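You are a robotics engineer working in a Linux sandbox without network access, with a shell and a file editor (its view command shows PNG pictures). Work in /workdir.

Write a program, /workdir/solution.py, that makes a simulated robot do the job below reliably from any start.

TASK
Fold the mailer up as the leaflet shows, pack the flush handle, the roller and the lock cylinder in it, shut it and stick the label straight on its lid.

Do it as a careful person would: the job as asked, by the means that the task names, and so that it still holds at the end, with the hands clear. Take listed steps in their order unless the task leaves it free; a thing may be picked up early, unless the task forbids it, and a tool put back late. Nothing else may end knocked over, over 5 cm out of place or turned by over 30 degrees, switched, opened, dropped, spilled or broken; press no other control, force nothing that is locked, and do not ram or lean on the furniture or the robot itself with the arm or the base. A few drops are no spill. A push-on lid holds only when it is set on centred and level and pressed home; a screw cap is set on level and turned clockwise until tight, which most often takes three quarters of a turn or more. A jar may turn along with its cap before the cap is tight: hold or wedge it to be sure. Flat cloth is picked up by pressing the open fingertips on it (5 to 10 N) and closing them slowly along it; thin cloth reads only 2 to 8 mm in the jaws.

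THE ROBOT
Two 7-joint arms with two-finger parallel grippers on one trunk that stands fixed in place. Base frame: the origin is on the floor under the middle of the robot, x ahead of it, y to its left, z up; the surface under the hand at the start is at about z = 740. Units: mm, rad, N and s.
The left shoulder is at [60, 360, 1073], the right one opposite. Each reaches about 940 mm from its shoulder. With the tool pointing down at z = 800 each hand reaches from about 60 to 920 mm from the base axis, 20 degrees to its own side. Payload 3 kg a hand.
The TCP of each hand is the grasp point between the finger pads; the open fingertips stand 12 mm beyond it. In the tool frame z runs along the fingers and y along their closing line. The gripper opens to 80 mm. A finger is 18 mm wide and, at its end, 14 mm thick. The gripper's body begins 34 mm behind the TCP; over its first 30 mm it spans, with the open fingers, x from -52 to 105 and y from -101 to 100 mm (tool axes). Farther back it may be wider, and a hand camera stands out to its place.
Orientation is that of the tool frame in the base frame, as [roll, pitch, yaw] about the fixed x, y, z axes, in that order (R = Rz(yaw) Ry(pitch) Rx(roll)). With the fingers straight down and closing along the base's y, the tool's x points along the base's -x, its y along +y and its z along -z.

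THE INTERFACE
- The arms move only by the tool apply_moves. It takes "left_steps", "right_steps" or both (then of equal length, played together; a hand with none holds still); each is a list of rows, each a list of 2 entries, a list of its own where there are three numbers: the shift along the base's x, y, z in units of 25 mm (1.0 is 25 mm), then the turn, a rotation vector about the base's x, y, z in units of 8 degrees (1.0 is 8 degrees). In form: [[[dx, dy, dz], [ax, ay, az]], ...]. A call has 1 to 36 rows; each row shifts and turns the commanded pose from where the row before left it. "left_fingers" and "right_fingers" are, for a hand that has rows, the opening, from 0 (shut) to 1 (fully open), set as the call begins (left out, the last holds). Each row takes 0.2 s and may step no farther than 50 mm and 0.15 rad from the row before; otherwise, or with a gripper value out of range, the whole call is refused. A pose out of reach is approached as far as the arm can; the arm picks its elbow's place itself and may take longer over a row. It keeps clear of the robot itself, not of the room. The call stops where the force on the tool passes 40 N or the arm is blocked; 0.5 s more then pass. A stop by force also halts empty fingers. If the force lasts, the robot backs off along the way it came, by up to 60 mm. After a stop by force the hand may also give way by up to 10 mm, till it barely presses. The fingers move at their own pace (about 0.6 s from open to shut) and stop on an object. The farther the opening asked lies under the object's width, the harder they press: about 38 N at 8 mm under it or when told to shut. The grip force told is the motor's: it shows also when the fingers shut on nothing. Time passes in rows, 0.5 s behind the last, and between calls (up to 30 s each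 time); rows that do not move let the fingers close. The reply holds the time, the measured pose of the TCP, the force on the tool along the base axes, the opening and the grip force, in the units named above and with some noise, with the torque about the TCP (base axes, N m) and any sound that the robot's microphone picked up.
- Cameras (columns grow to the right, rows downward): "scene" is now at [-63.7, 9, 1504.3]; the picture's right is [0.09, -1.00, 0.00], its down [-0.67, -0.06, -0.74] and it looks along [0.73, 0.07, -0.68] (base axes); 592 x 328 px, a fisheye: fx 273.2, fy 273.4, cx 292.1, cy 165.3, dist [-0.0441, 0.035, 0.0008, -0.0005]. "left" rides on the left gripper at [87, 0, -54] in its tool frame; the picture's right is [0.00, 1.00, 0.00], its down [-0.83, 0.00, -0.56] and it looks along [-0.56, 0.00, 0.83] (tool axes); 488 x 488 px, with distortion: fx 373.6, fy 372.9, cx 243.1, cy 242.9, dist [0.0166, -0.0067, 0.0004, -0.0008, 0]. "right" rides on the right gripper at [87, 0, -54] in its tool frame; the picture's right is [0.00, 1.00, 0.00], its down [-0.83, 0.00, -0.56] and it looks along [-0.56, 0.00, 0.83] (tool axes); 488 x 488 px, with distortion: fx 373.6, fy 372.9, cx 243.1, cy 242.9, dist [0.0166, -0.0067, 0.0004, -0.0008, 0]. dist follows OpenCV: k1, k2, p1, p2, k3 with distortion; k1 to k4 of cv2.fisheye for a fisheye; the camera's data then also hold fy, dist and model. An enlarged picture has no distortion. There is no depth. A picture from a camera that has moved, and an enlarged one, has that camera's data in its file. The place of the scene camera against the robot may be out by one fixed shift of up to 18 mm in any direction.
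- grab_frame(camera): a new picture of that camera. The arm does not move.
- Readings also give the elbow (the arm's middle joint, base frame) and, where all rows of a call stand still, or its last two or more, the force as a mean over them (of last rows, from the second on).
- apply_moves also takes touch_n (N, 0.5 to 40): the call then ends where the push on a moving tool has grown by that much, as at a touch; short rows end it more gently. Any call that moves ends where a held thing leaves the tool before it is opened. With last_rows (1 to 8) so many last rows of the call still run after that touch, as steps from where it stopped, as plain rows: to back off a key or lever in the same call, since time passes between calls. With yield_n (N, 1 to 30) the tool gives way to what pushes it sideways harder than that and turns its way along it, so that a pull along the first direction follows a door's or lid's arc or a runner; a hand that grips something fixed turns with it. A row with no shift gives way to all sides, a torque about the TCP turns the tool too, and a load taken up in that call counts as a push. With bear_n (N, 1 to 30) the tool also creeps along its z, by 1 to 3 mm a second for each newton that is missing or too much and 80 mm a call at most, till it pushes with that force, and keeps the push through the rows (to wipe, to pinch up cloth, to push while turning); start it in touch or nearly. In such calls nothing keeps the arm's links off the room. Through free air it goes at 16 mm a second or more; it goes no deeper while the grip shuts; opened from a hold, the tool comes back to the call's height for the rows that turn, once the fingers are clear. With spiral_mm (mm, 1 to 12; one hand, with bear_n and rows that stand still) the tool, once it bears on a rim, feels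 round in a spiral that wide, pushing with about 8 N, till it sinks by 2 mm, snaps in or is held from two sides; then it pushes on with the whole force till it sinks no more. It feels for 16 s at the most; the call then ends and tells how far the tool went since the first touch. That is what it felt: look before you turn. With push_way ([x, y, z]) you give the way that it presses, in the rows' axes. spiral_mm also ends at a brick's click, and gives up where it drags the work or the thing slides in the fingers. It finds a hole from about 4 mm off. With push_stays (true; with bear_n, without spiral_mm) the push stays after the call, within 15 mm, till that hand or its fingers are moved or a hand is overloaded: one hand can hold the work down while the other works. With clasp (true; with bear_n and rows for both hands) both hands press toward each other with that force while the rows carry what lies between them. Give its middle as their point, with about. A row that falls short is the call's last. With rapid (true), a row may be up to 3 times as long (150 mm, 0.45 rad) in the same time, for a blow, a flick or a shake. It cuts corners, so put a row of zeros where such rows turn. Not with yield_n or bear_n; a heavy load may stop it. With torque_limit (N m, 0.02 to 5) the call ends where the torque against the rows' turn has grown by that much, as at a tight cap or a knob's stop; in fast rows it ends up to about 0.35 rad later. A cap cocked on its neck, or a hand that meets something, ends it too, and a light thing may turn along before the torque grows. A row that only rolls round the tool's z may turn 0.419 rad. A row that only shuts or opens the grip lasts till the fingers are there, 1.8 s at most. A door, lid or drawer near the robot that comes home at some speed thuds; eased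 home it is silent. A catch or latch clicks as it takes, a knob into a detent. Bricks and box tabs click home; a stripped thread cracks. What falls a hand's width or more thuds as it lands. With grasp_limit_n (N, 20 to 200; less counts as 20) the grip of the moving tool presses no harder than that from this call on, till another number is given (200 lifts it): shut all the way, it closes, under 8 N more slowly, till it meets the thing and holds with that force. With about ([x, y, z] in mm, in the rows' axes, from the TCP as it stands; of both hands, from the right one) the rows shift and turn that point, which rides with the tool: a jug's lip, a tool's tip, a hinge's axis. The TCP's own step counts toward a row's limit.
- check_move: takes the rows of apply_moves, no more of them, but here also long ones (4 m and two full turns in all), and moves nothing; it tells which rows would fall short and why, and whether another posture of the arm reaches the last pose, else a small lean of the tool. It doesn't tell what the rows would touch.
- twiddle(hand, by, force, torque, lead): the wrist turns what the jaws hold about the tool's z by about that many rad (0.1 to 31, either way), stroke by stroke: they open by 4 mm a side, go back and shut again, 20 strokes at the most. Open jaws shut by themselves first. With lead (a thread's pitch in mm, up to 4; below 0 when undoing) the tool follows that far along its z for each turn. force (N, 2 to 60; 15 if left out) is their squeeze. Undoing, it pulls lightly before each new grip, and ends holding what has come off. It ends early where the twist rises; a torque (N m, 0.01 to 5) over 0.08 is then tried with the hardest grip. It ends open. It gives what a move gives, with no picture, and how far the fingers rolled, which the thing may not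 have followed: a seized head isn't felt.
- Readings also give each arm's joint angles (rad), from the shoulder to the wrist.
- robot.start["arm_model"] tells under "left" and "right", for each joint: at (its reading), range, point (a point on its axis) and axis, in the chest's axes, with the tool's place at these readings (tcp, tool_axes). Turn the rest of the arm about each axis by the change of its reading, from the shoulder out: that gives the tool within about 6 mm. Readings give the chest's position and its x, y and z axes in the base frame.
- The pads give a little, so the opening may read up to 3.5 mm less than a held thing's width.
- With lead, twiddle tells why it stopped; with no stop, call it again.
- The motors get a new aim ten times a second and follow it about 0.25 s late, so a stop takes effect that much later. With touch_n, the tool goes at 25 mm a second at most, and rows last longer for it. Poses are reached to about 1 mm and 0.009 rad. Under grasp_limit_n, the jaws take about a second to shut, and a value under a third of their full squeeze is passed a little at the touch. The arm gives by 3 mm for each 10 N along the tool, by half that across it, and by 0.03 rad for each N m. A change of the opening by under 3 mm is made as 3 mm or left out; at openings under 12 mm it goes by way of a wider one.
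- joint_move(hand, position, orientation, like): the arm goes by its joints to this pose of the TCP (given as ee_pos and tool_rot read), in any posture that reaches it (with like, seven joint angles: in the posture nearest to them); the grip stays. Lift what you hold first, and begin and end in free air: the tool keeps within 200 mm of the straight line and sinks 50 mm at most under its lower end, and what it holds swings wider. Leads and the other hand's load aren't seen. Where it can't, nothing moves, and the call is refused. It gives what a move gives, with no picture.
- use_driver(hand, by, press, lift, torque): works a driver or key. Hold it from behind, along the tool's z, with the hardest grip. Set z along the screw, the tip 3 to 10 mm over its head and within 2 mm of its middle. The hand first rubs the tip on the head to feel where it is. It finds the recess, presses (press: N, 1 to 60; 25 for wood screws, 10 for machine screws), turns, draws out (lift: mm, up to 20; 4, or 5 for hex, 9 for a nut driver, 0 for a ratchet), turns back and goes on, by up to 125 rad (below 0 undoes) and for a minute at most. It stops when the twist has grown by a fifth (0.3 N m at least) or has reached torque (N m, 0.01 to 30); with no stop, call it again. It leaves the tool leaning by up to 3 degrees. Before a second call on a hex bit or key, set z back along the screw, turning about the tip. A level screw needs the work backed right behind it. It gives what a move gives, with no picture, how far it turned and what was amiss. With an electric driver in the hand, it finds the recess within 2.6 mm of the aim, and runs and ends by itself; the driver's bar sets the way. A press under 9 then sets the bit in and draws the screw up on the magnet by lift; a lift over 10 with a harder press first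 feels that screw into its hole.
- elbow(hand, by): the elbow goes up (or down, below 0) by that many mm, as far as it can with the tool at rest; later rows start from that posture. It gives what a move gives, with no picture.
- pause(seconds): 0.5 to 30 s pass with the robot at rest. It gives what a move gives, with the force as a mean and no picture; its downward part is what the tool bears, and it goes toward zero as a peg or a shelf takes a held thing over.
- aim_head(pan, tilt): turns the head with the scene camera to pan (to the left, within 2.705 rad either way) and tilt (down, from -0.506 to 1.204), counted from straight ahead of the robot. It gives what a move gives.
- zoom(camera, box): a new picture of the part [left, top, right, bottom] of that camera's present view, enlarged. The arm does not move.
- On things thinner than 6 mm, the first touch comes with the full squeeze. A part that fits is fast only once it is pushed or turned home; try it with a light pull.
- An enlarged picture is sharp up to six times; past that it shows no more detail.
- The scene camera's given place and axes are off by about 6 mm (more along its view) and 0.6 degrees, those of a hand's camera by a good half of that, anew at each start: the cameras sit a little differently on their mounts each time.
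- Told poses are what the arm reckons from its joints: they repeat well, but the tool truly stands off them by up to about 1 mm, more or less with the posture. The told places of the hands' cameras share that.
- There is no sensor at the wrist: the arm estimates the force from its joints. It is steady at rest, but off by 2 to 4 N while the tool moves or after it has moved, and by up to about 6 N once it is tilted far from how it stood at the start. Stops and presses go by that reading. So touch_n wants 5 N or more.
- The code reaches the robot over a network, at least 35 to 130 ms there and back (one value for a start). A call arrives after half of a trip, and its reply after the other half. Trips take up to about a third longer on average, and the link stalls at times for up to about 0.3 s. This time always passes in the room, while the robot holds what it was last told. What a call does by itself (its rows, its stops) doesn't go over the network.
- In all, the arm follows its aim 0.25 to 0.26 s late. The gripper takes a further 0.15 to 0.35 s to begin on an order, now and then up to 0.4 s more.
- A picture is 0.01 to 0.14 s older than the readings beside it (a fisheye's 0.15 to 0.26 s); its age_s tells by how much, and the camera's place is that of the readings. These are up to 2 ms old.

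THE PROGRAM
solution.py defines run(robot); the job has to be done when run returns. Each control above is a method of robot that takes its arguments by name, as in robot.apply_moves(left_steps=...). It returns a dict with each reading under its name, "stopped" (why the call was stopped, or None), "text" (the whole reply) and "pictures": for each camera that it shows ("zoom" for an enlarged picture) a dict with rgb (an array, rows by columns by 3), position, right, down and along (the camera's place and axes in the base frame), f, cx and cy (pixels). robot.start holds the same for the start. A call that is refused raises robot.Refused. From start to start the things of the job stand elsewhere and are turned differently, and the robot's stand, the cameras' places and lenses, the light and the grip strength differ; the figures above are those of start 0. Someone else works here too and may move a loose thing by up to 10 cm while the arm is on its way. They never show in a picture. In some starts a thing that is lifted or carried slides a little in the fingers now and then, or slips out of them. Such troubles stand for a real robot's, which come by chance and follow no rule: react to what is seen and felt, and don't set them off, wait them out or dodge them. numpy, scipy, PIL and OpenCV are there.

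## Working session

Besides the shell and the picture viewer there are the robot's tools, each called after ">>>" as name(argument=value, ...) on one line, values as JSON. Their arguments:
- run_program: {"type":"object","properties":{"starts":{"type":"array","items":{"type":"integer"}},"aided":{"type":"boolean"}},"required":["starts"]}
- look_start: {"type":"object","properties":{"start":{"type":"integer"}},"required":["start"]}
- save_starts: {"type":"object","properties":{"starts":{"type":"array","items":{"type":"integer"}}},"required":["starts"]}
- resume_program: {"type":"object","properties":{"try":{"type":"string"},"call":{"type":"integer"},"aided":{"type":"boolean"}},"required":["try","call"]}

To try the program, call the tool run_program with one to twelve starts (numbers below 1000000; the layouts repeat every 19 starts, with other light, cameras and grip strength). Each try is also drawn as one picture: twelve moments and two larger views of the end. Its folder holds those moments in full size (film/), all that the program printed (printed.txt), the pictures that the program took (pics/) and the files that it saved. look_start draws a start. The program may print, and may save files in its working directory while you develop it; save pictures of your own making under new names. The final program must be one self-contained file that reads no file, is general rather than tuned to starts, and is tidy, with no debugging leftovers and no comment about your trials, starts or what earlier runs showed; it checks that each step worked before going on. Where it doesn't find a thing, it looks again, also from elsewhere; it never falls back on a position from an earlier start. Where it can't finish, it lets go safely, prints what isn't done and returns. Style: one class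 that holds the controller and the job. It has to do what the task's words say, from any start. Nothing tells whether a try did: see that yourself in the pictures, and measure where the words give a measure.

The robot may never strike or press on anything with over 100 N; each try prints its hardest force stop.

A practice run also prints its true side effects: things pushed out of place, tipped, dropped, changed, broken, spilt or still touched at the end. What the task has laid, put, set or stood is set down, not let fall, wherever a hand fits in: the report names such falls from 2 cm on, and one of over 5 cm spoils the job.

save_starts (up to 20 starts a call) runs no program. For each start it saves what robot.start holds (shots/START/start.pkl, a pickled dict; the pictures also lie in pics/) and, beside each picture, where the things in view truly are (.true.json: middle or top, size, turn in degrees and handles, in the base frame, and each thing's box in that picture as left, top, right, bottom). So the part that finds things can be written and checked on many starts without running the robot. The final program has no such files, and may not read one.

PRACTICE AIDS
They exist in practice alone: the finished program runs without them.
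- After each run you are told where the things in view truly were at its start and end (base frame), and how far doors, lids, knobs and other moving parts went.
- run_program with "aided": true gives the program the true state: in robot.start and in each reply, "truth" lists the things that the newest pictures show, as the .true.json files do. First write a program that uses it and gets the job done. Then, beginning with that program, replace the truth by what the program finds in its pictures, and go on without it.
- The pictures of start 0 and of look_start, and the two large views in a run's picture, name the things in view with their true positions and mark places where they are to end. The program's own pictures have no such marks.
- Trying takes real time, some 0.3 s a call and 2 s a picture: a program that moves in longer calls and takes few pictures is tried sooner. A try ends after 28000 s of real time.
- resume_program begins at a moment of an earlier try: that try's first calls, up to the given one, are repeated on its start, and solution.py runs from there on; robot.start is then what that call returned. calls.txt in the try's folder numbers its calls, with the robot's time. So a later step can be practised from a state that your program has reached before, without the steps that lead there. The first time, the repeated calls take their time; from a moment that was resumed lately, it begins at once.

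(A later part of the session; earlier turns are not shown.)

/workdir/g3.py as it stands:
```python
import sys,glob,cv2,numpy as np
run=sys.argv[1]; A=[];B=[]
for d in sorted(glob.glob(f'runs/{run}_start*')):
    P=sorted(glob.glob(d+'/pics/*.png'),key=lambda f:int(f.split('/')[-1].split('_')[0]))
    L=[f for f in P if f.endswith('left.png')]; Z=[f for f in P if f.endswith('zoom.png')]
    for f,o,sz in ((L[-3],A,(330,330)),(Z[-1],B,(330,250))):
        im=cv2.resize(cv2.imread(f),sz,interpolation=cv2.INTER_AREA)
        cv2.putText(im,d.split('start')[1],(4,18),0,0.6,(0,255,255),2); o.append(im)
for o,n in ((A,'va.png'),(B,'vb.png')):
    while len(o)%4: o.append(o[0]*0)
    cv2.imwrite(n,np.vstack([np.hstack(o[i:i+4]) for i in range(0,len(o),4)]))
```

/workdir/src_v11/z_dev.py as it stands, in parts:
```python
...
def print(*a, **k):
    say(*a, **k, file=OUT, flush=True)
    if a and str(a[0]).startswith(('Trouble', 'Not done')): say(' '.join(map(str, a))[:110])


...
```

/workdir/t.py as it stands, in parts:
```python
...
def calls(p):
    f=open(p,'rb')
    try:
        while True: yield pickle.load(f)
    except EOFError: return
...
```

View /workdir/runs/124_start11404/film.png

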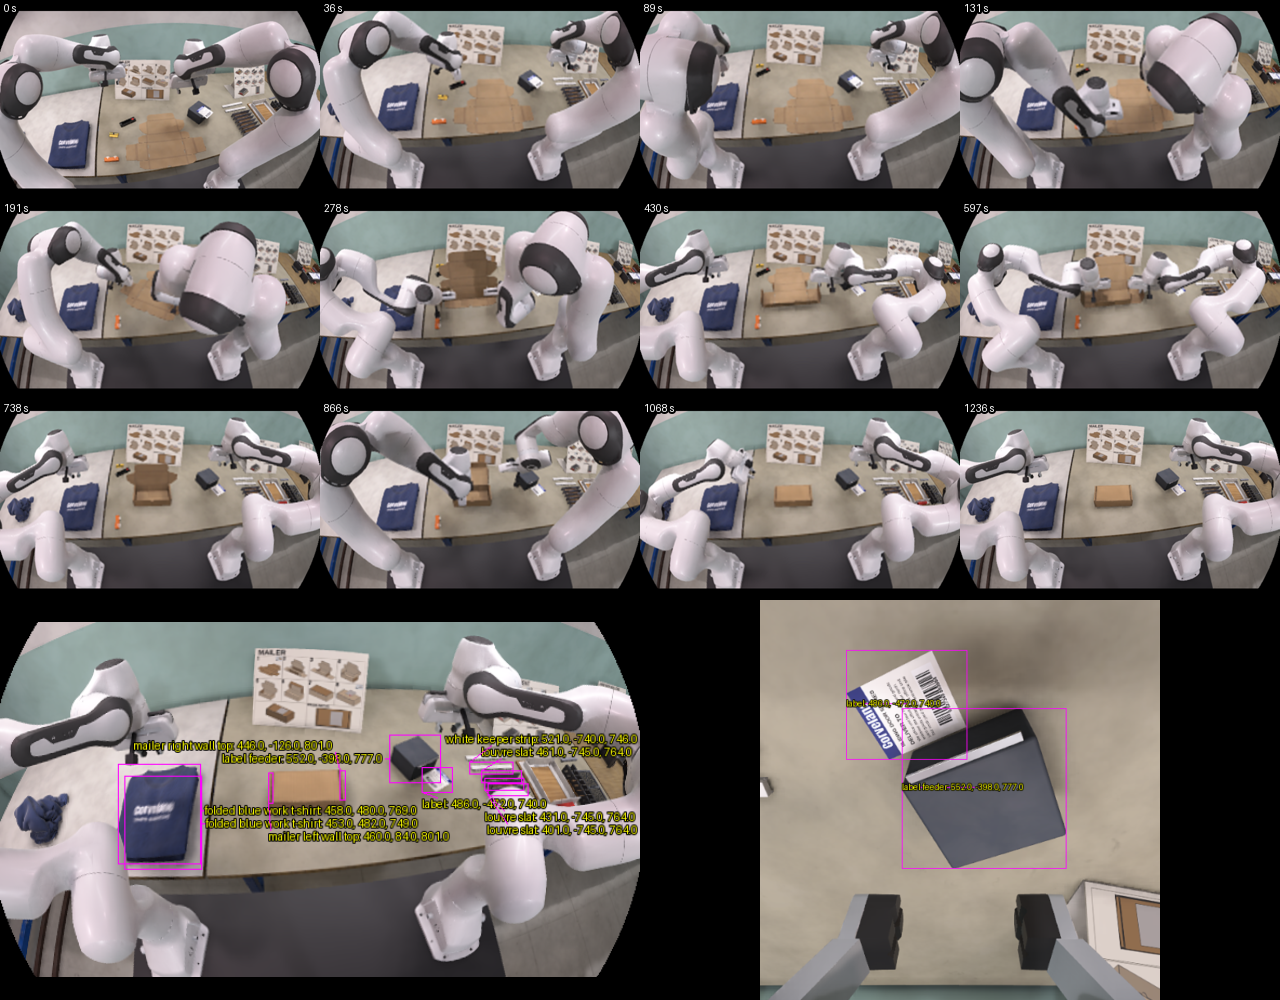

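```bash
cd /workdir && sed -n 1875,2089p solution.py
```

```text
        self.move({hand: pressing(79, 2)}, {hand: 80}, step=4, wait=2, loose=True)
        self.move({hand: [pressing(83, -10), pressing(91, -10, -3)]}, step=4, wait=50, loose=True)
        self.state.update({'lid': 90, 'tuck': 90, 'left wing': 90, 'right wing': 90})
        self.move({hand: shifted(self.now(hand), dz=60)}, step=10, loose=True)

    # ---- the label

    @staticmethod
    def slanted(rise, hold):
        """A hand that comes at the label from the front, by so many degrees over the level."""
        swing, side = hold
        toward, right = vec(0, -cos(rise), sin(rise)), vec(1, 0, 0)
        return axes(-cos(swing) * toward - sin(swing) * right, side * (cos(swing) * right - sin(swing) * toward))

    def on_label(self, bend, angle, rise, hold, opening=0):
        """The lower pad under the label's near end, which stands up at an angle from where it bends."""
        rot = self.slanted(rise, hold)
        return at(vec(*bend) + LABEL_END * vec(0, -cos(angle), sin(angle)), rot,
                  (0, -np.sign(rot.apply([0, 1, 0])[2]) * opening / 2, -2.5))

    def laying(self, rise, hold):
        """The hand's way down as it lays the label, whose far edge stays where it meets the lid.

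        The hand ends low and steep, so that most of the label lies flat and takes hold.
        """
        return [self.on_label((18, y, LID_CREASE[2] + height), max(rise, steep), max(rise, steep), hold)
                for y, height, steep in ((12, 98, 0), (12, 62, 0), (12, 50, 0), (0, 36, 0), (-8, 22, 60),
                                         (-12, 12, 68), (-13, -8, 70), (-48, 0, 70))]

    def peel_label(self):
        """Lift the end of the label that sticks out of the feeder with one finger, pinch it, and peel it up."""
        def on_end(rise, hold, angle, opening, dy=0, dz=0):
            bend = (0, LABEL_END - LABEL[1] / 2 + dy, LABEL_HEIGHT + dz)
            return self.seen_from(self.label, self.on_label(bend, angle, rise, hold, opening))

        def path(rise, hold):
            under = on_end(rise, hold, 0, 80, -4, -10)
            return [back(under, 45), under, *(on_end(rise, hold, rise, 0, *shift)
                                              for shift in ((0, 0), (1, 12), (6, 30), (18, 55), (32, 90)))]

        def whole(rise, hold, slope):
            peeling, laying = path(rise, hold), self.laying(slope, hold)
            return peeling + self.route('right', peeling[-1], laying[0], LABEL_CARRIED) + laying[1:]

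        self.seek_label()
        ways = sorted(itertools.product((48, 58, 68), HOLDS, (52, 64)), key=lambda way: (
            way[0] / 100 + self.tried.count(way[:2]) / 4 - self.best_ease('right', whole(*way), 0.8)))
        for rise, hold, slope in ways[:6]:
            if self.suit('right', whole(rise, hold, slope)):
                break
        else:
            raise Trouble('the label is out of reach')
        self.go({'right': path(rise, hold)[0]}, {'right': 80})
        place = self.find_label(self.picture('right'), LABEL_HEIGHT)
        if place is not None:
            if apart(place, self.label) > 25:
                raise Trouble('the label has been moved')
            self.label = place
        self.tried.append((rise, hold))
        self.move({'right': path(rise, hold)[:2]}, step=8, touch_n=12)
        for angle in np.linspace(0, rise - 10, 9):
            out = angle / 18  # a widening arc, so that the label is not pushed edge on
            self.move({'right': on_end(rise, hold, angle, 80, -out * cos(angle), out * sin(angle))},
                      step=3, touch_n=10, strict=False)
        for opening in (68, 56, 44, 30, 14):
            self.move({'right': on_end(rise, hold, rise - 10, opening)}, {'right': opening},
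                      step=4, wait=2, strict=False, loose=True)
        self.hold = hold
        self.move({'right': on_end(rise, hold, rise, 0)}, {'right': 0}, wait=4, strict=False, loose=True)
        self.move({'right': path(rise, hold)[3:]}, {'right': 0}, step=6)
        if self.opening('right') < 0.1:
            raise Trouble('the label is not in the fingers')

    def lay_label(self):
        """Set the label's far edge on the lid, roll the rest down after it, and draw the finger off."""
        way = max((self.laying(slope, self.hold) for slope in (52, 58, 64)),
                  key=lambda way: min(self.ease('right', way), 0.7))
        self.approach({'right': way}, {'right': 0})
        self.move({'right': way[1]}, step=10, wait=5)
        self.move({'right': way[2:6]}, step=4, loose=True)
        self.move({'right': way[6]}, step=1.5, touch_n=8, strict=False, loose=True)
        down = self.now('right')
        self.move(jaws={'right': 22}, wait=5, loose=True)
        self.move({'right': [shifted(down, dy=-4, dz=4), shifted(down, dy=-36, dz=4)]}, step=4, loose=True)
        self.move({'right': shifted(down, dy=-36, dz=55)})

    def label_on_lid(self):
        """The label's place on the lid, or None."""
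        lid = np.zeros(MAP.shape[:2], np.uint8)
        self.paint(lid, self.placed(corners((-80, -40, 0), (80, 40, 0)), self.mailer_place()))
        self.park(*HANDS)
        return self.find_label(self.mailer_picture(), LID_CREASE[2], lid)

    def put_label_on(self):
        """Peel the label off the feeder, unless it is on the finger still, and lay it on the lid."""
        if self.label_on_lid() is None:
            if self.hold is None or self.find_label(self.table_picture(), LABEL_HEIGHT) is not None:
                self.hold = None
                self.peel_label()
            self.lay_label()
            if self.label_on_lid() is None:
                raise Trouble('the label is not on the lid')
        self.hold = None

    def press_label(self):
        """Dab the label down from its far end to its near one."""
        place = self.label_on_lid()
        if place is None:
            raise Trouble('the label is not on the lid')
        x, y, _ = self.seen_from(place, (vec(0, 0, 0), ACROSS))[0]
        dabs = [at((x, y + dy, 57.5 + 0.03 * dy), ACROSS) for dy in (36, 18, 0, -18, -36)]
        self.approach({'right': [shifted(dabs[0], dz=35), *dabs]}, {'right': 24})
        if abs(wrap(place[2] - self.state['yaw'])) > 6 or abs(y) > 14:
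            print('Not done well: the label is not straight on the lid')
        for dab in dabs:
            self.move({'right': shifted(dab, dz=9)}, step=15)
            self.move({'right': dab}, step=2, touch_n=8, strict=False)
            self.move({'right': shifted(dab, dz=9)}, step=5)

    # ---- the job

    def steps(self):
        """Each step's name and action, and the least angles that creases must have after it."""
        return [
            ('finding the blank', self.survey, {}),
            ('making room', self.make_room, {}),
            *((f'creasing the {hand} inner wall', partial(self.crease_inner_wall, hand), {f'{hand} inner': 70})
              for hand in HANDS[::-1]),
            ('creasing the front wall', self.rock_forward, {'front': 36}),
            *((f'folding the {hand} back ear', partial(self.raise_flap, hand, 'back ear'), {f'{hand} back ear': 72})
              for hand in HANDS[::-1]),
            ('raising the front wall', self.bend_front_wall, {'front': 64}),
            ('standing the front wall upright', self.crank_front_wall,
             {'front': 79, 'left front ear': -40, 'right front ear': -40}),
            *((f'folding the {hand} front ear', partial(self.fold_front_ear, hand), {f'{hand} front ear': 62})
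              for hand in HANDS),
            ('rolling up the right side', self.fold_right_side,
             {'tilt': -5, 'back': 75, 'right outer': 75, 'right top': 65}),
            ('rolling up the left side', self.fold_left_side, {'left outer': 75, 'left top': 65}),
            ('folding the tuck', self.fold_tuck, {'lid': -75, 'tuck': 52}),
            *((f'folding the {hand} wing', partial(self.fold_wing, hand), {f'{hand} wing': 74}) for hand in HANDS),
            *((f'packing the {name}', partial(self.pack, name), {}) for name in ITEMS),
            ('raising the lid', self.raise_lid, {'lid': -32, 'tuck': 40}),
            ('shutting the lid', self.shut_lid, {'lid': 82}),
            ('sticking the label on', self.put_label_on, {}),
            ('pressing the label down', self.press_label, {}),
        ]

    def review(self, goals):
        """Look at the mailer with the hands out of the way; returns the creases that fall short."""
        self.park(*HANDS)
        more = []
        if 'lid' in goals:
            lean = np.interp(self.state['lid'], (40, 80), (21, 36))
            more = [self.view_from('left', (0, 30, 70), turn('y', -lean) * ALONG['left'], 340)]
            self.park('left')
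        self.look([name for name in goals if name not in self.locked], more)
        return [name for name, angle in goals.items() if self.state[name] < angle]

    def draw_back(self, hand):
        """Draw a hand back along its fingers, and aside too if the arm can't go straight."""
        goal = back(self.now(hand), 50)
        for out, ahead in ((0, 0), (40, 0), (0, 40)):
            if self.move({hand: shifted(goal, SIDE[hand] * out, ahead)}, step=15, strict=False, loose=True):
                return

    def get_clear(self):
        """Put back an item that is carried, let go of the mailer, and park the hands."""
        self.settle(*HANDS)
        taken, self.taken = self.taken, None
        if taken and self.opening('left') > 10:
            low = self.now('left')[0][0] < -200
            with suppress(Trouble):
                self.carry(self.route('left', self.now('left'), shifted(taken, dz=30), 30 if low else None))
                self.set_down(taken)
        hands = [hand for hand in HANDS if not self.parked(hand) and (hand == 'left' or self.hold is None)]
        self.move(jaws={hand: np.clip(self.opening(hand) + 16, 28, 80) for hand in hands if self.grips(hand)},
                  wait=2, strict=False, loose=True)
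        for hand in hands:
            if self.now(hand)[0][2] < max(self.mailer_points()[:, 2].max() - TABLE + 25, FREE_AIR):
                self.draw_back(hand)
        self.park(*HANDS)

    def attempt(self, name, action, goals):
        """Do a step, and again if it did not work; returns whether it is done."""
        for misses in range(8):
            self.misses = misses
            try:
                if misses:
                    self.get_clear()
                    if self.backdrop and not self.review(goals) and goals:
                        return True
                action()
                short = self.review(goals)
                if not short:
                    return True
                print(f'Trouble in {name}: not folded far enough: {", ".join(short)}')
            except (Trouble, self.robot.Refused, ValueError, IndexError, cv2.error) as trouble:
                print(f'Trouble in {name}: {trouble}')
        return False

    def run(self):
        steps = self.steps()
        while steps and self.attempt(*steps[0]):
            steps.pop(0)
        if steps:
            self.hold = None
            with suppress(Trouble, self.robot.Refused):
                self.get_clear()
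                self.move(jaws=dict.fromkeys(HANDS, 40), wait=2, loose=True)
            print('Not done:', ', '.join(name for name, _, _ in steps))


def run(robot):
    MailerJob(robot).run()
```

```bash
cd /workdir && python3 - <<'E'
import glob,cv2,numpy as np
d='runs/124_start11404'
T={int(l.split()[0]):l.split()[1] for l in open(d+'/calls.txt')}
P=sorted(glob.glob(d+'/pics/*.png'),key=lambda f:int(f.split('/')[-1].split('_')[0]))
print([ (f.split('/')[-1][:-4],T.get(int(f.split('/')[-1].split('_')[0]))) for f in P][:70])
o=[]
for f in sorted(glob.glob(d+'/film/*.png'))[:9]:
    im=cv2.imread(f); h,w=im.shape[:2]
    c=cv2.resize(im[int(.2*h):int(.7*h),int(.42*w):int(.85*w)],(440,290),interpolation=cv2.INTER_CUBIC)
    cv2.putText(c,f.split('/')[-1],(4,18),0,0.6,(0,255,255),2); o.append(c)
cv2.imwrite('vf.png',np.vstack([np.hstack(o[i:i+3]) for i in range(0,9,3)]))
E
python3 g3.py 124; grep -n "def make_room" -A75 solution.py; grep -n "def seek_label" -A22 solution.py
```

```text
[('000_scene', None), ('000_left', None), ('000_right', None), ('003_scene', '3.9'), ('006_left', '8.8'), ('010_left', '16.7'), ('015_right', '23.7'), ('019_right', '27.9'), ('021_zoom', '28.2'), ('022_zoom', '29.0'), ('023_zoom', '29.1'), ('024_zoom', '29.4'), ('025_scene', '29.7'), ('026_zoom', '31.6'), ('027_zoom', '35.7'), ('028_zoom', '35.8'), ('032_left', '39.5'), ('034_left', '42.2'), ('045_left', '62.0'), ('052_left', '73.5'), ('054_left', '76.6'), ('065_left', '98.3'), ('072_left', '111.3'), ('075_left', '118.6'), ('086_left', '133.9'), ('089_zoom', '142.7'), ('101_zoom', '165.6'), ('113_zoom', '201.4'), ('116_zoom', '206.5'), ('125_zoom', '217.0'), ('142_zoom', '262.0'), ('147_zoom', '278.4'), ('165_zoom', '326.5'), ('171_zoom', '335.3'), ('184_zoom', '367.8'), ('188_zoom', '374.2'),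 ('204_zoom', '421.6'), ('208_zoom', '429.9'), ('225_zoom', '477.6'), ('228_zoom', '481.3'), ('241_zoom', '513.9'), ('246_zoom', '525.1'), ('264_zoom', '564.8'), ('268_zoom', '574.3'), ('286_zoom', '609.0'), ('290_zoom', '622.1'), ('309_zoom', '659.0'), ('312_zoom', '663.4'), ('327_zoom', '690.2'), ('360_zoom', '751.2'), ('363_zoom', '766.3'), ('399_zoom', '852.2'), ('402_zoom', '865.0'), ('420_left', '894.1'), ('422_zoom', '898.5'), ('425_zoom', '902.2'), ('439_zoom', '922.9'), ('442_zoom', '925.0'), ('456_zoom', '945.5'), ('460_left', '949.8'), ('462_left', '953.4'), ('468_zoom', '960.4'), ('476_left', '974.6'), ('478_zoom', '978.5'), ('481_left', '980.6'), ('483_left', '984.1'), ('493_left', '1009.1'), ('496_left', '1013.3'), ('498_left', '1018.4'), ('504_zoom', '1030.8')]
1157:    def make_room(self):
1158-        """Clear the blank's way, and turn it so that its lid points away from the robot."""
1159-        self.find_things()
1160-        way, self.work = self.plan_places()
1161-        self.stage = way[-1]
1162-        self.clear_way(way, self.work)
1163-        self.slide_blank(way)
1164-        if apart(self.mailer_place(), self.stage) > 20:
1165-            raise Trouble('the blank did not get to its place')
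1166-
1167-    def hand_room(self, pose):
1168-        """How far a hand that works low down keeps from the things that must stay."""
1169-        position, rot = pose
1170-        return self.least(self.head_room, position + rot.apply(HAND_POINTS))
1171-
1172-    def best_place(self, places, needs, cost):
1173-        """Of places for the mailer, a cheap one that leaves room for it and the hands."""
1174-        def worth(place):
1175-            room = min(self.least(self.room, self.placed(BLANK_POINTS, place)),
1176-                       self.least(self.head_room, self.placed(needs, place)))
1177-            return 20 * min(room, 10) - cost(place)
1178-        return max(places, key=worth)
1179-
1180-    def plan_places(self):
1181-        """Choose where the first fold is made, where the rest, and the blank's way there."""
1182-        start = self.mailer_place()
1183-        front = self.edge + 84
1184-        places = [vec(x, y, -90) for x in np.arange(front, max(front, 475) + 1, 10) for y in range(-200, 141, 10)]
1185-        work = self.best_place(places, WORK_LANES, lambda p: (
1186-            abs(p[0] - 458) + 0.5 * abs(p[1] + 18) + 30 * max(NEAREST_WORK - p[0], 0)))
1187-        places = [vec(max(work[0] + dx, front), y, yaw) for dx in (-40, 0, 40) for y in range(-160, 171, 10)
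1188-                  for yaw in range(-120, -59, 10)]
1189-        if abs(wrap(start[2] + 90)) < 30 and start[0] > work[0] - 45:
1190-            places.append(start)
1191-        stage = self.best_place(places, SQUEEZE_LANES, lambda p: 0.5 * (
1192-            np.linalg.norm(p[:2] - work[:2]) + 3 * abs(p[2] + 90) + 120 * (p is not start)))
1193-        if stage is start:
1194-            return [start], work
1195-        first, last = (vec(*self.placed(PIVOT, place)[:2], place[2]) for place in (start, stage))
1196-        last[2] = first[2] + wrap(last[2] - first[2])
1197-        vias = [first[:2] + (dx, dy) for dx in range(-120, 121, 20) for dy in range(-120, 161, 20)]
1198-        ways = [[first, last]] + [[first, vec(*via, first[2]), vec(*via, last[2]), last]
1199-                                  for via in vias if via[0] > self.edge + 130]
1200-
1201-        def worth(way):
1202-            room = np.array([self.least(self.room, self.placed(BLANK_POINTS, p)) for p in self.along(way)])
1203-            length = np.linalg.norm(np.diff(way, axis=0)[:, :2], axis=1).sum()
1204-            return 20 * min(room.min(), room[0], 14) + 20 * np.minimum(room, 14).mean() - 0.3 * length
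1205-
1206-        return self.along(max(ways, key=worth)), work
1207-
1208-    def along(self, way):
1209-        """The places of the blank as its pivot goes through some places, in short steps."""
1210-        steps = [way[0]]
1211-        for start, end in zip(way, way[1:]):
1212-            count = int(np.ceil(max(np.linalg.norm((end - start)[:2]) / 20, abs(end[2] - start[2]) / 5)))
1213-            steps += list(np.linspace(start, end, count + 1)[1:])
1214-        return [vec(*self.placed(-PIVOT, step)[:2], step[2]) for step in steps]
1215-
1216-    def grasps(self, name, place, lean=0):
1217-        """The two ways to take an item at a place, in the base frame, the easier for the wrist first."""
1218-        _, lengthwise, offset = GRIPS[name]
1219-        poses = []
1220-        for half in (0, 180):
1221-            camera = turn('z', place[2] + half + 90 * lengthwise).apply([1, 0, 0])
1222-            poses.append(at(vec(*place[:2], TABLE + 5 + lean / 18) + offset * camera,
1223-                            axes(sin(lean) * camera - (0, 0, cos(lean)), camera)))
1224-        return sorted(poses, key=lambda pose: pose[1].apply([1, 0, 0]) @ vec(1, -1, 0))
1225-
1226-    def grasp_room(self, name, pose):
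1227-        """How far the hand that takes an item keeps from the other things."""
1228-        half = min(GRIPS[name][0] + 16, 80) / 2
1229-        fingers = pose[0] + pose[1].apply([(x, s * y, 0) for x in (-10, 0, 10)
1230-                                          for y in (half, half + 8, half + 16) for s in (-1, 1)])
1231-        gaps = [self.hand_room(pose)]
1232-        for other, place in self.items.items():
1135:    def seek_label(self):
1136-        self.label = self.seek('label', partial(self.find_label, height=LABEL_HEIGHT), 'right')
1137-
1138-    def seek_item(self, name):
1139-        self.items[name] = self.seek(name, partial(self.find_item, name=name, likely=self.open_ground()), 'left')
1140-
1141-    def find_things(self):
1142-        """Find the label and the items, and map the free part of the table."""
1143-        self.seek_label()
1144-        self.overview = self.picture('scene')
1145-        self.map_table(self.overview)
1146-        for name in ITEMS:
1147-            self.seek_item(name)
1148-        self.map_table(self.overview)
1149-
1150-    def open_ground(self):
1151-        """The spots in the left arm's reach where an item may lie: on the free table or in its small gaps."""
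1152-        in_reach = np.linalg.norm(MAP - self.arms['left']['point'][0][:2], axis=-1) < 810
1153-        return (self.room > -22) & (MAP[..., 0] > self.edge) & in_reach & ~self.feeder(10)
1154-
1155-    # ---- making room
1156-
1157-    def make_room(self):
```

View /workdir/vf.png

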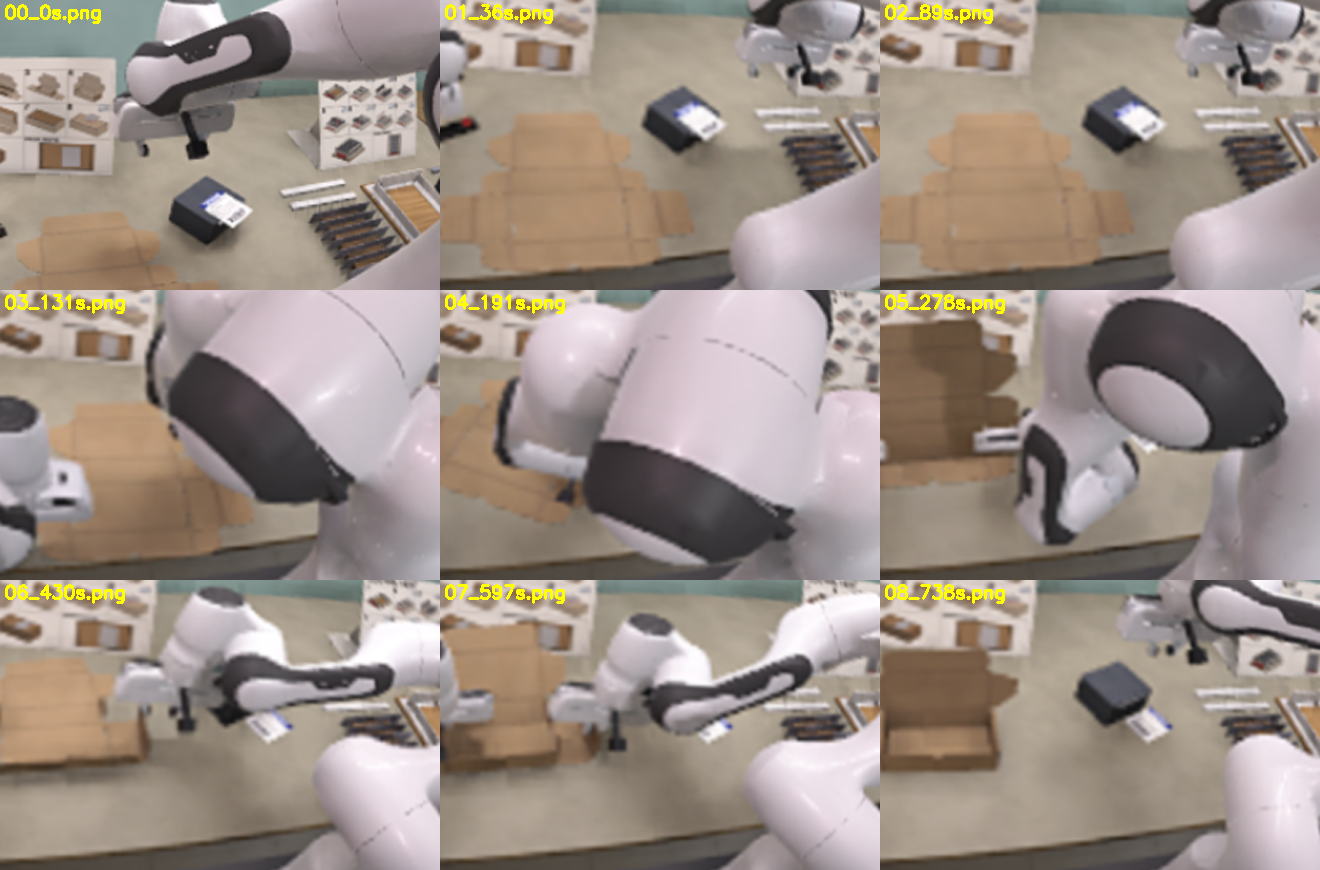

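View /workdir/va.png

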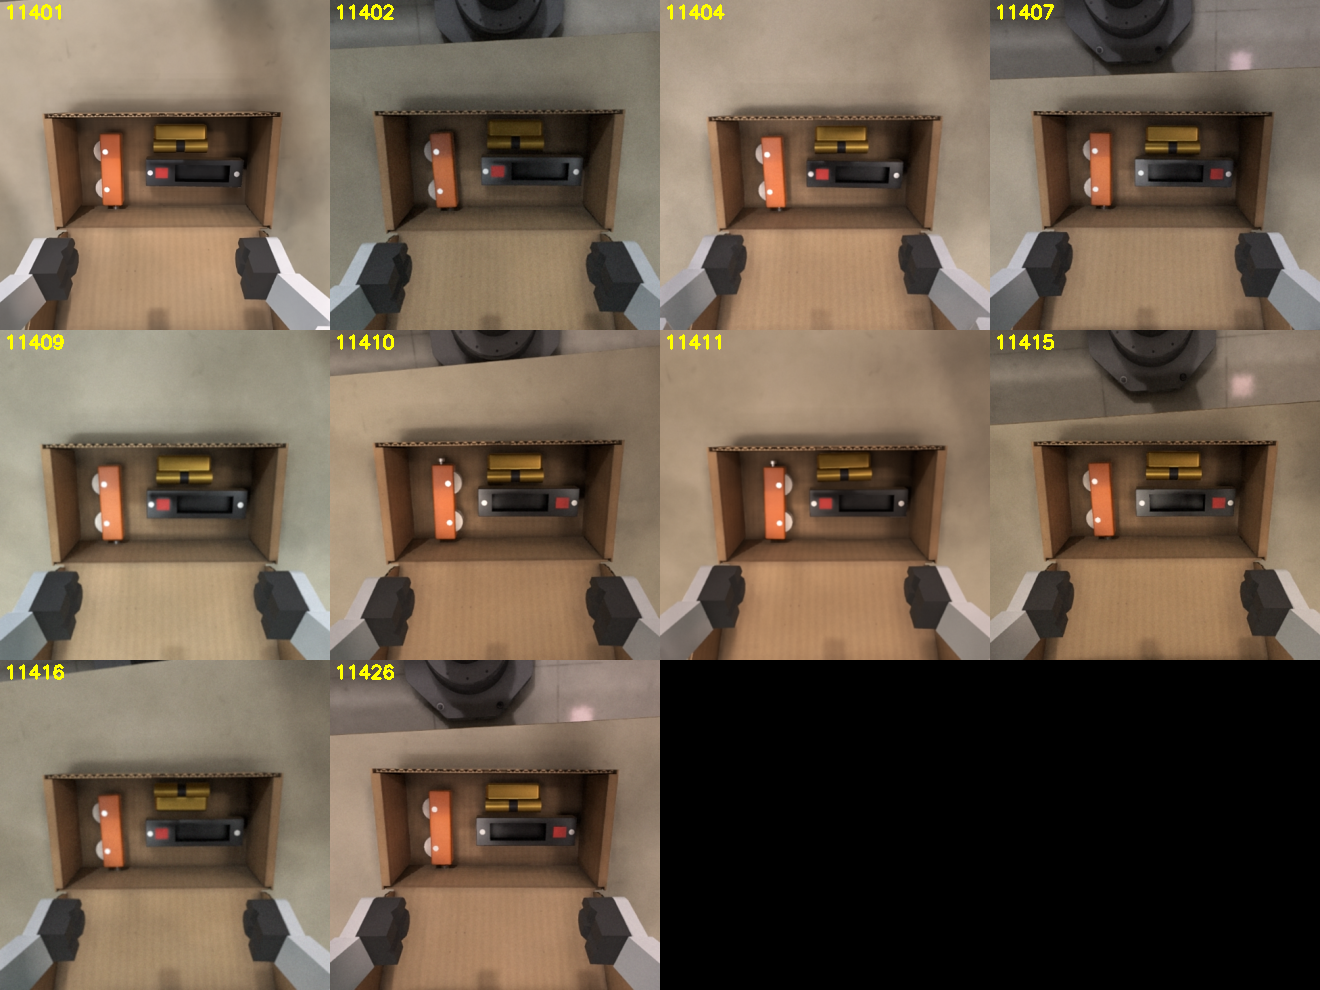

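View /workdir/vb.png

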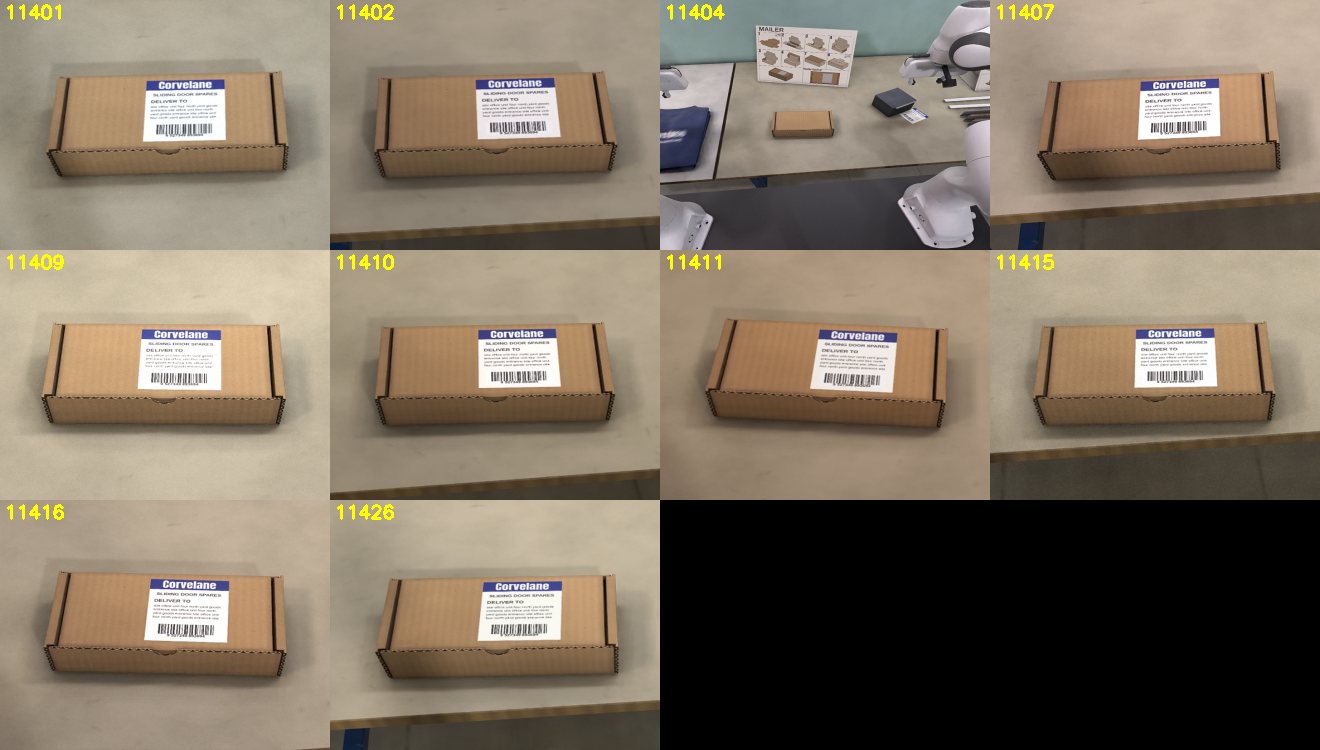

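```bash
cd /workdir && python3 - <<'E'
import glob,cv2,numpy as np
d='runs/124_start11404'
o=[]
for n in '089 101 113 116 125 142 147 165 171 184 188 204'.split():
    im=cv2.resize(cv2.imread(f'{d}/pics/{n}_zoom.png'),(330,280),interpolation=cv2.INTER_AREA)
    cv2.putText(im,n,(4,18),0,0.6,(0,255,255),2); o.append(im)
cv2.imwrite('vf.png',np.vstack([np.hstack(o[i:i+4]) for i in range(0,12,4)]))
E
sed -n 84,208p runs/124_start11404/calls.txt | awk '{printf "%s:%s:%s  ",$1,$2,substr($4,1,7)}'; echo; grep -n "HAND_POINTS\|head_room\|_LANES\|def feeder\|FREE_AIR" solution.py; sed -n '/def feeder/,/def seek(/p' solution.py | head -90
```

```text
84:132.0:apply_m  85:133.0:apply_m  86:133.9:apply_m  87:140.5:apply_m  88:141.5:apply_m  89:142.7:apply_m  90:144.9:apply_m  91:149.0:joint_m  92:151.0:joint_m  93:151.1:zoom  94:153.8:apply_m  95:156.1:joint_m  96:156.2:zoom  97:159.6:apply_m  98:161.7:joint_m  99:165.5:joint_m  100:165.6:check_m  101:165.6:check_m  102:169.2:apply_m  103:169.2:zoom  104:170.7:apply_m  105:172.2:apply_m  106:174.6:apply_m  107:176.8:apply_m  108:178.4:apply_m  109:183.5:apply_m  110:191.3:apply_m  111:197.5:apply_m  112:199.6:apply_m  113:201.4:apply_m  114:202.6:apply_m  115:204.0:apply_m  116:206.5:apply_m  117:206.6:zoom  118:207.1:check_m  119:208.3:joint_m  120:208.4:check_m  121:211.9:apply_m  122:212.0:zoom  123:213.8:apply_m  124:215.4:apply_m  125:217.0:apply_m  126:219.3:apply_m  127:221.5:apply_m  128:223.1:apply_m  129:228.3:apply_m  130:236.0:apply_m  131:242.2:apply_m  132:244.4:apply_m  133:246.2:apply_m  134:247.7:apply_m  135:249.1:apply_m  136:251.7:apply_m  137:251.7:zoom  138:257.3:joint_m  139:257.3:check_m  140:257.9:check_m  141:261.9:apply_m  142:262.0:zoom  143:263.2:apply_m  144:264.8:apply_m  145:268.0:apply_m  146:270.6:apply_m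  147:278.4:apply_m  148:285.3:apply_m  149:289.5:apply_m  150:291.9:apply_m  151:293.3:apply_m  152:295.9:apply_m  153:295.9:zoom  154:296.3:check_m  155:296.4:check_m  156:299.6:apply_m  157:299.6:zoom  158:301.1:apply_m  159:302.6:apply_m  160:305.0:apply_m  161:307.2:apply_m  162:308.8:apply_m  163:313.9:apply_m  164:321.7:apply_m  165:326.5:apply_m  166:328.0:apply_m  167:330.1:apply_m  168:331.3:apply_m  169:332.7:apply_m  170:335.3:apply_m  171:335.3:zoom  172:335.6:check_m  173:335.7:check_m  174:338.5:apply_m  175:338.6:zoom  176:340.4:apply_m  177:342.2:apply_m  178:343.8:apply_m  179:346.1:apply_m  180:348.3:apply_m  181:350.1:apply_m  182:355.2:apply_m  183:363.0:apply_m  184:367.8:apply_m  185:369.1:apply_m  186:371.3:apply_m  187:372.9:apply_m  188:374.2:apply_m  189:377.0:apply_m  190:377.0:zoom  191:377.6:check_m  192:382.0:apply_m  193:382.0:zoom  194:383.2:apply_m  195:385.0:apply_m  196:392.7:apply_m  197:400.5:apply_m  198:408.3:apply_m  199:413.4:apply_m  200:415.6:apply_m  201:417.2:apply_m  202:418.1:apply_m  203:421.5:apply_m  204:421.6:zoom  205:427.0:joint_m  206:427.1:check_m  207:429.9:apply_m  208:429.9:zoom  
20:FREE_AIR = 110.0  # the least height of a hand from which an arm may go by its joints
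288:HAND_POINTS = np.concatenate([lattice((-32, -101), (32, 101)), lattice((-52, -18), (112, 18))])
290:WORK_LANES = lattice((-305, -60), (305, 148))
291:SQUEEZE_LANES = np.concatenate([lattice((-365, -34), (365, 34)), lattice((-282, -112), (282, 128))])
328:        self.edge = self.room = self.head_room = self.off_way = None  # the table's near edge, and maps of it
590:                if self.reading['stopped'] or self.now(hand)[0][2] < FREE_AIR:
990:    def feeder(self, margin=5):
1025:        self.room, self.head_room = (
1170:        return self.least(self.head_room, position + rot.apply(HAND_POINTS))
1176:                       self.least(self.head_room, self.placed(needs, place)))
1185:        work = self.best_place(places, WORK_LANES, lambda p: (
1191:        stage = self.best_place(places, SQUEEZE_LANES, lambda p: 0.5 * (
2054:            if self.now(hand)[0][2] < max(self.mailer_points()[:, 2].max() - TABLE + 25, FREE_AIR):
    def feeder(self, margin=5):
        """The spots of the table under the feeder and its label."""
        mask = np.zeros(MAP.shape[:2], np.uint8)
        outline = corners((-60 - margin, -21 - margin, 0), (60 + margin, 97 + margin, 0))
        self.paint(mask, self.placed([*outline, (-38, -45 - margin, 0), (38, -45 - margin, 0)], self.label))
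        return mask > 0

    def map_table(self, view):
        """Find the table's near edge, and how far each spot is from things that must stay."""
        red, yellow, light = np.moveaxis(self.from_above(view, view['chroma'], MAP, outside=np.nan), -1, 0)
        rows, columns = MAP[:, 0, 0], MAP[0, :, 1]
        profile = np.nanmedian(np.nan_to_num(light[:, np.abs(columns - self.state['y']) < 450]), 1)
        rise = np.roll(profile, -3) - np.roll(profile, 1)
        rise[(rows < rows[4]) | (rows > self.state['x'])] = 0
        strong = np.flatnonzero(rise > min(0.2, 0.5 * rise.max()))
        self.edge = rows[strong[-1]] + CELL
        tint = np.dstack([red, yellow]) - self.table_tint['scene']
        clipped = self.from_above(view, view['rgb'], MAP)[..., 0] > 245
        tint[clipped & (tint[..., 0] < 0), 0] = 0  # a lack of red tells nothing where the red is clipped
        level = np.clip(tint @ CARD_TINT / (CARD_TINT @ CARD_TINT), 0, 1.3)
        odd = np.linalg.norm(tint - level[..., None] * CARD_TINT, axis=-1)
        free = np.uint8((odd < 0.05) & (np.abs(light - self.table_light['scene'] + 0.1) < 0.5))
        for name, place in self.items.items():
            x, y = ITEMS[name][0] / 2 + 25, ITEMS[name][1] / 2 + 25
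            self.paint(free, self.placed(corners((-x, -y, 0), (x, y, 0)), place))
        self.paint(free, self.placed(BLANK * 1.03, [self.state[k] for k in ('x', 'y', 'yaw')]))
        free = cv2.morphologyEx(free, cv2.MORPH_CLOSE, np.ones((2, 2)))
        free[(rows < self.edge + 12)[:, None] | self.feeder()] = 0
        free = cv2.morphologyEx(free, cv2.MORPH_OPEN, np.ones((5, 5)))
        labels = cv2.connectedComponents(free, connectivity=4)[1]
        table = labels == np.bincount(labels[free > 0]).argmax()
        clear = np.uint8(table | (rows < self.edge + 24)[:, None])
        seam = np.flatnonzero(table.sum(0) > 40)[-1]
        wider = clear.copy()
        wider[:, seam - 4:seam + 9] = 1
        self.room, self.head_room = (
            CELL * (cv2.distanceTransform(area, cv2.DIST_L2, 5) - cv2.distanceTransform(1 - area, cv2.DIST_L2, 5))
            for area in (clear, wider))

    @staticmethod
    def cells(points):
        return (np.asarray(points)[..., 1::-1] - MAP[0, 0, ::-1]) / CELL

    def paint(self, mask, points):
        """Paint the hull of some points of the base frame into a mask of the table."""
        fill(mask, self.cells(points), convex=True)

    def least(self, field, points):
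        """The least value that a map of the table has at some points."""
        return float(sample(field, self.cells(points).reshape(1, -1, 2)).min())

    # ---- taking stock

    def view_from(self, hand, target, rot, distance):
        """A picture by a hand's camera that looks at a point from a distance."""
        self.travel({hand: at(target, rot, CAMERA_PLACE + distance * CAMERA_VIEW)})
        return self.picture(hand)

    def survey(self):
        """Find the flat blank, and measure on it how the three cameras sit on their mounts."""
        mounts = {(hand, i): 3.5 if i < 3 else 0.35 for hand in HANDS for i in range(6)}
        head = {('scene', i): 20 if i < 3 else 0.8 for i in range(6)}
        place = {'x': 10, 'y': 10, 'yaw': 4}
        self.state.update(dict.fromkeys([*mounts, *head], 0.0))
        self.take(self.robot.aim_head(pan=-0.1, tilt=0.95))
        self.park(*HANDS)
        self.overview = self.picture('scene')
        self.learn_tint(self.overview)
        found = self.search_mailer(self.overview, range(0, 360, 5))
        views = []
        for hand in HANDS:
            for roll in (-55, 55):
                self.work_in(*self.placed([0, 50, 0], self.mailer_place())[:2], -90)
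                views.append(self.view_from(hand, (0, 0, 0),
                                            turn('z', roll * SIDE[hand]) * turn('x', -20) * ACROSS, 420))
                if roll < 0:
                    self.learn_tint(views[-1])
                    found = self.search_mailer(
                        views[-1], self.state['yaw'] + (vec(-4, 0, 4) if found else np.arange(0, 360, 5)))
            self.park(hand)
        self.fit(views, {**place, **mounts}, (14, 8, 4, 2))
        true = dict(self.state)
        views.append(self.mailer_picture(70))
        self.search_mailer(views[-1], [true['yaw']])
        shift = vec(true['x'] - self.state['x'], true['y'] - self.state['y'], 0) @ views[-1]['axes']
        self.state = {**true, **{('scene', i): shift[i] for i in range(3)}}
        self.fit(views[-1:], head, (14, 8, 4))
        self.fit(views, {**place, **mounts, **head}, (3, 2, 2))
        if min(self.fit([view], {'x': 0.1}, (3,)) for view in views) < 0.35:
            raise Trouble('the pictures do not agree on the blank')
```

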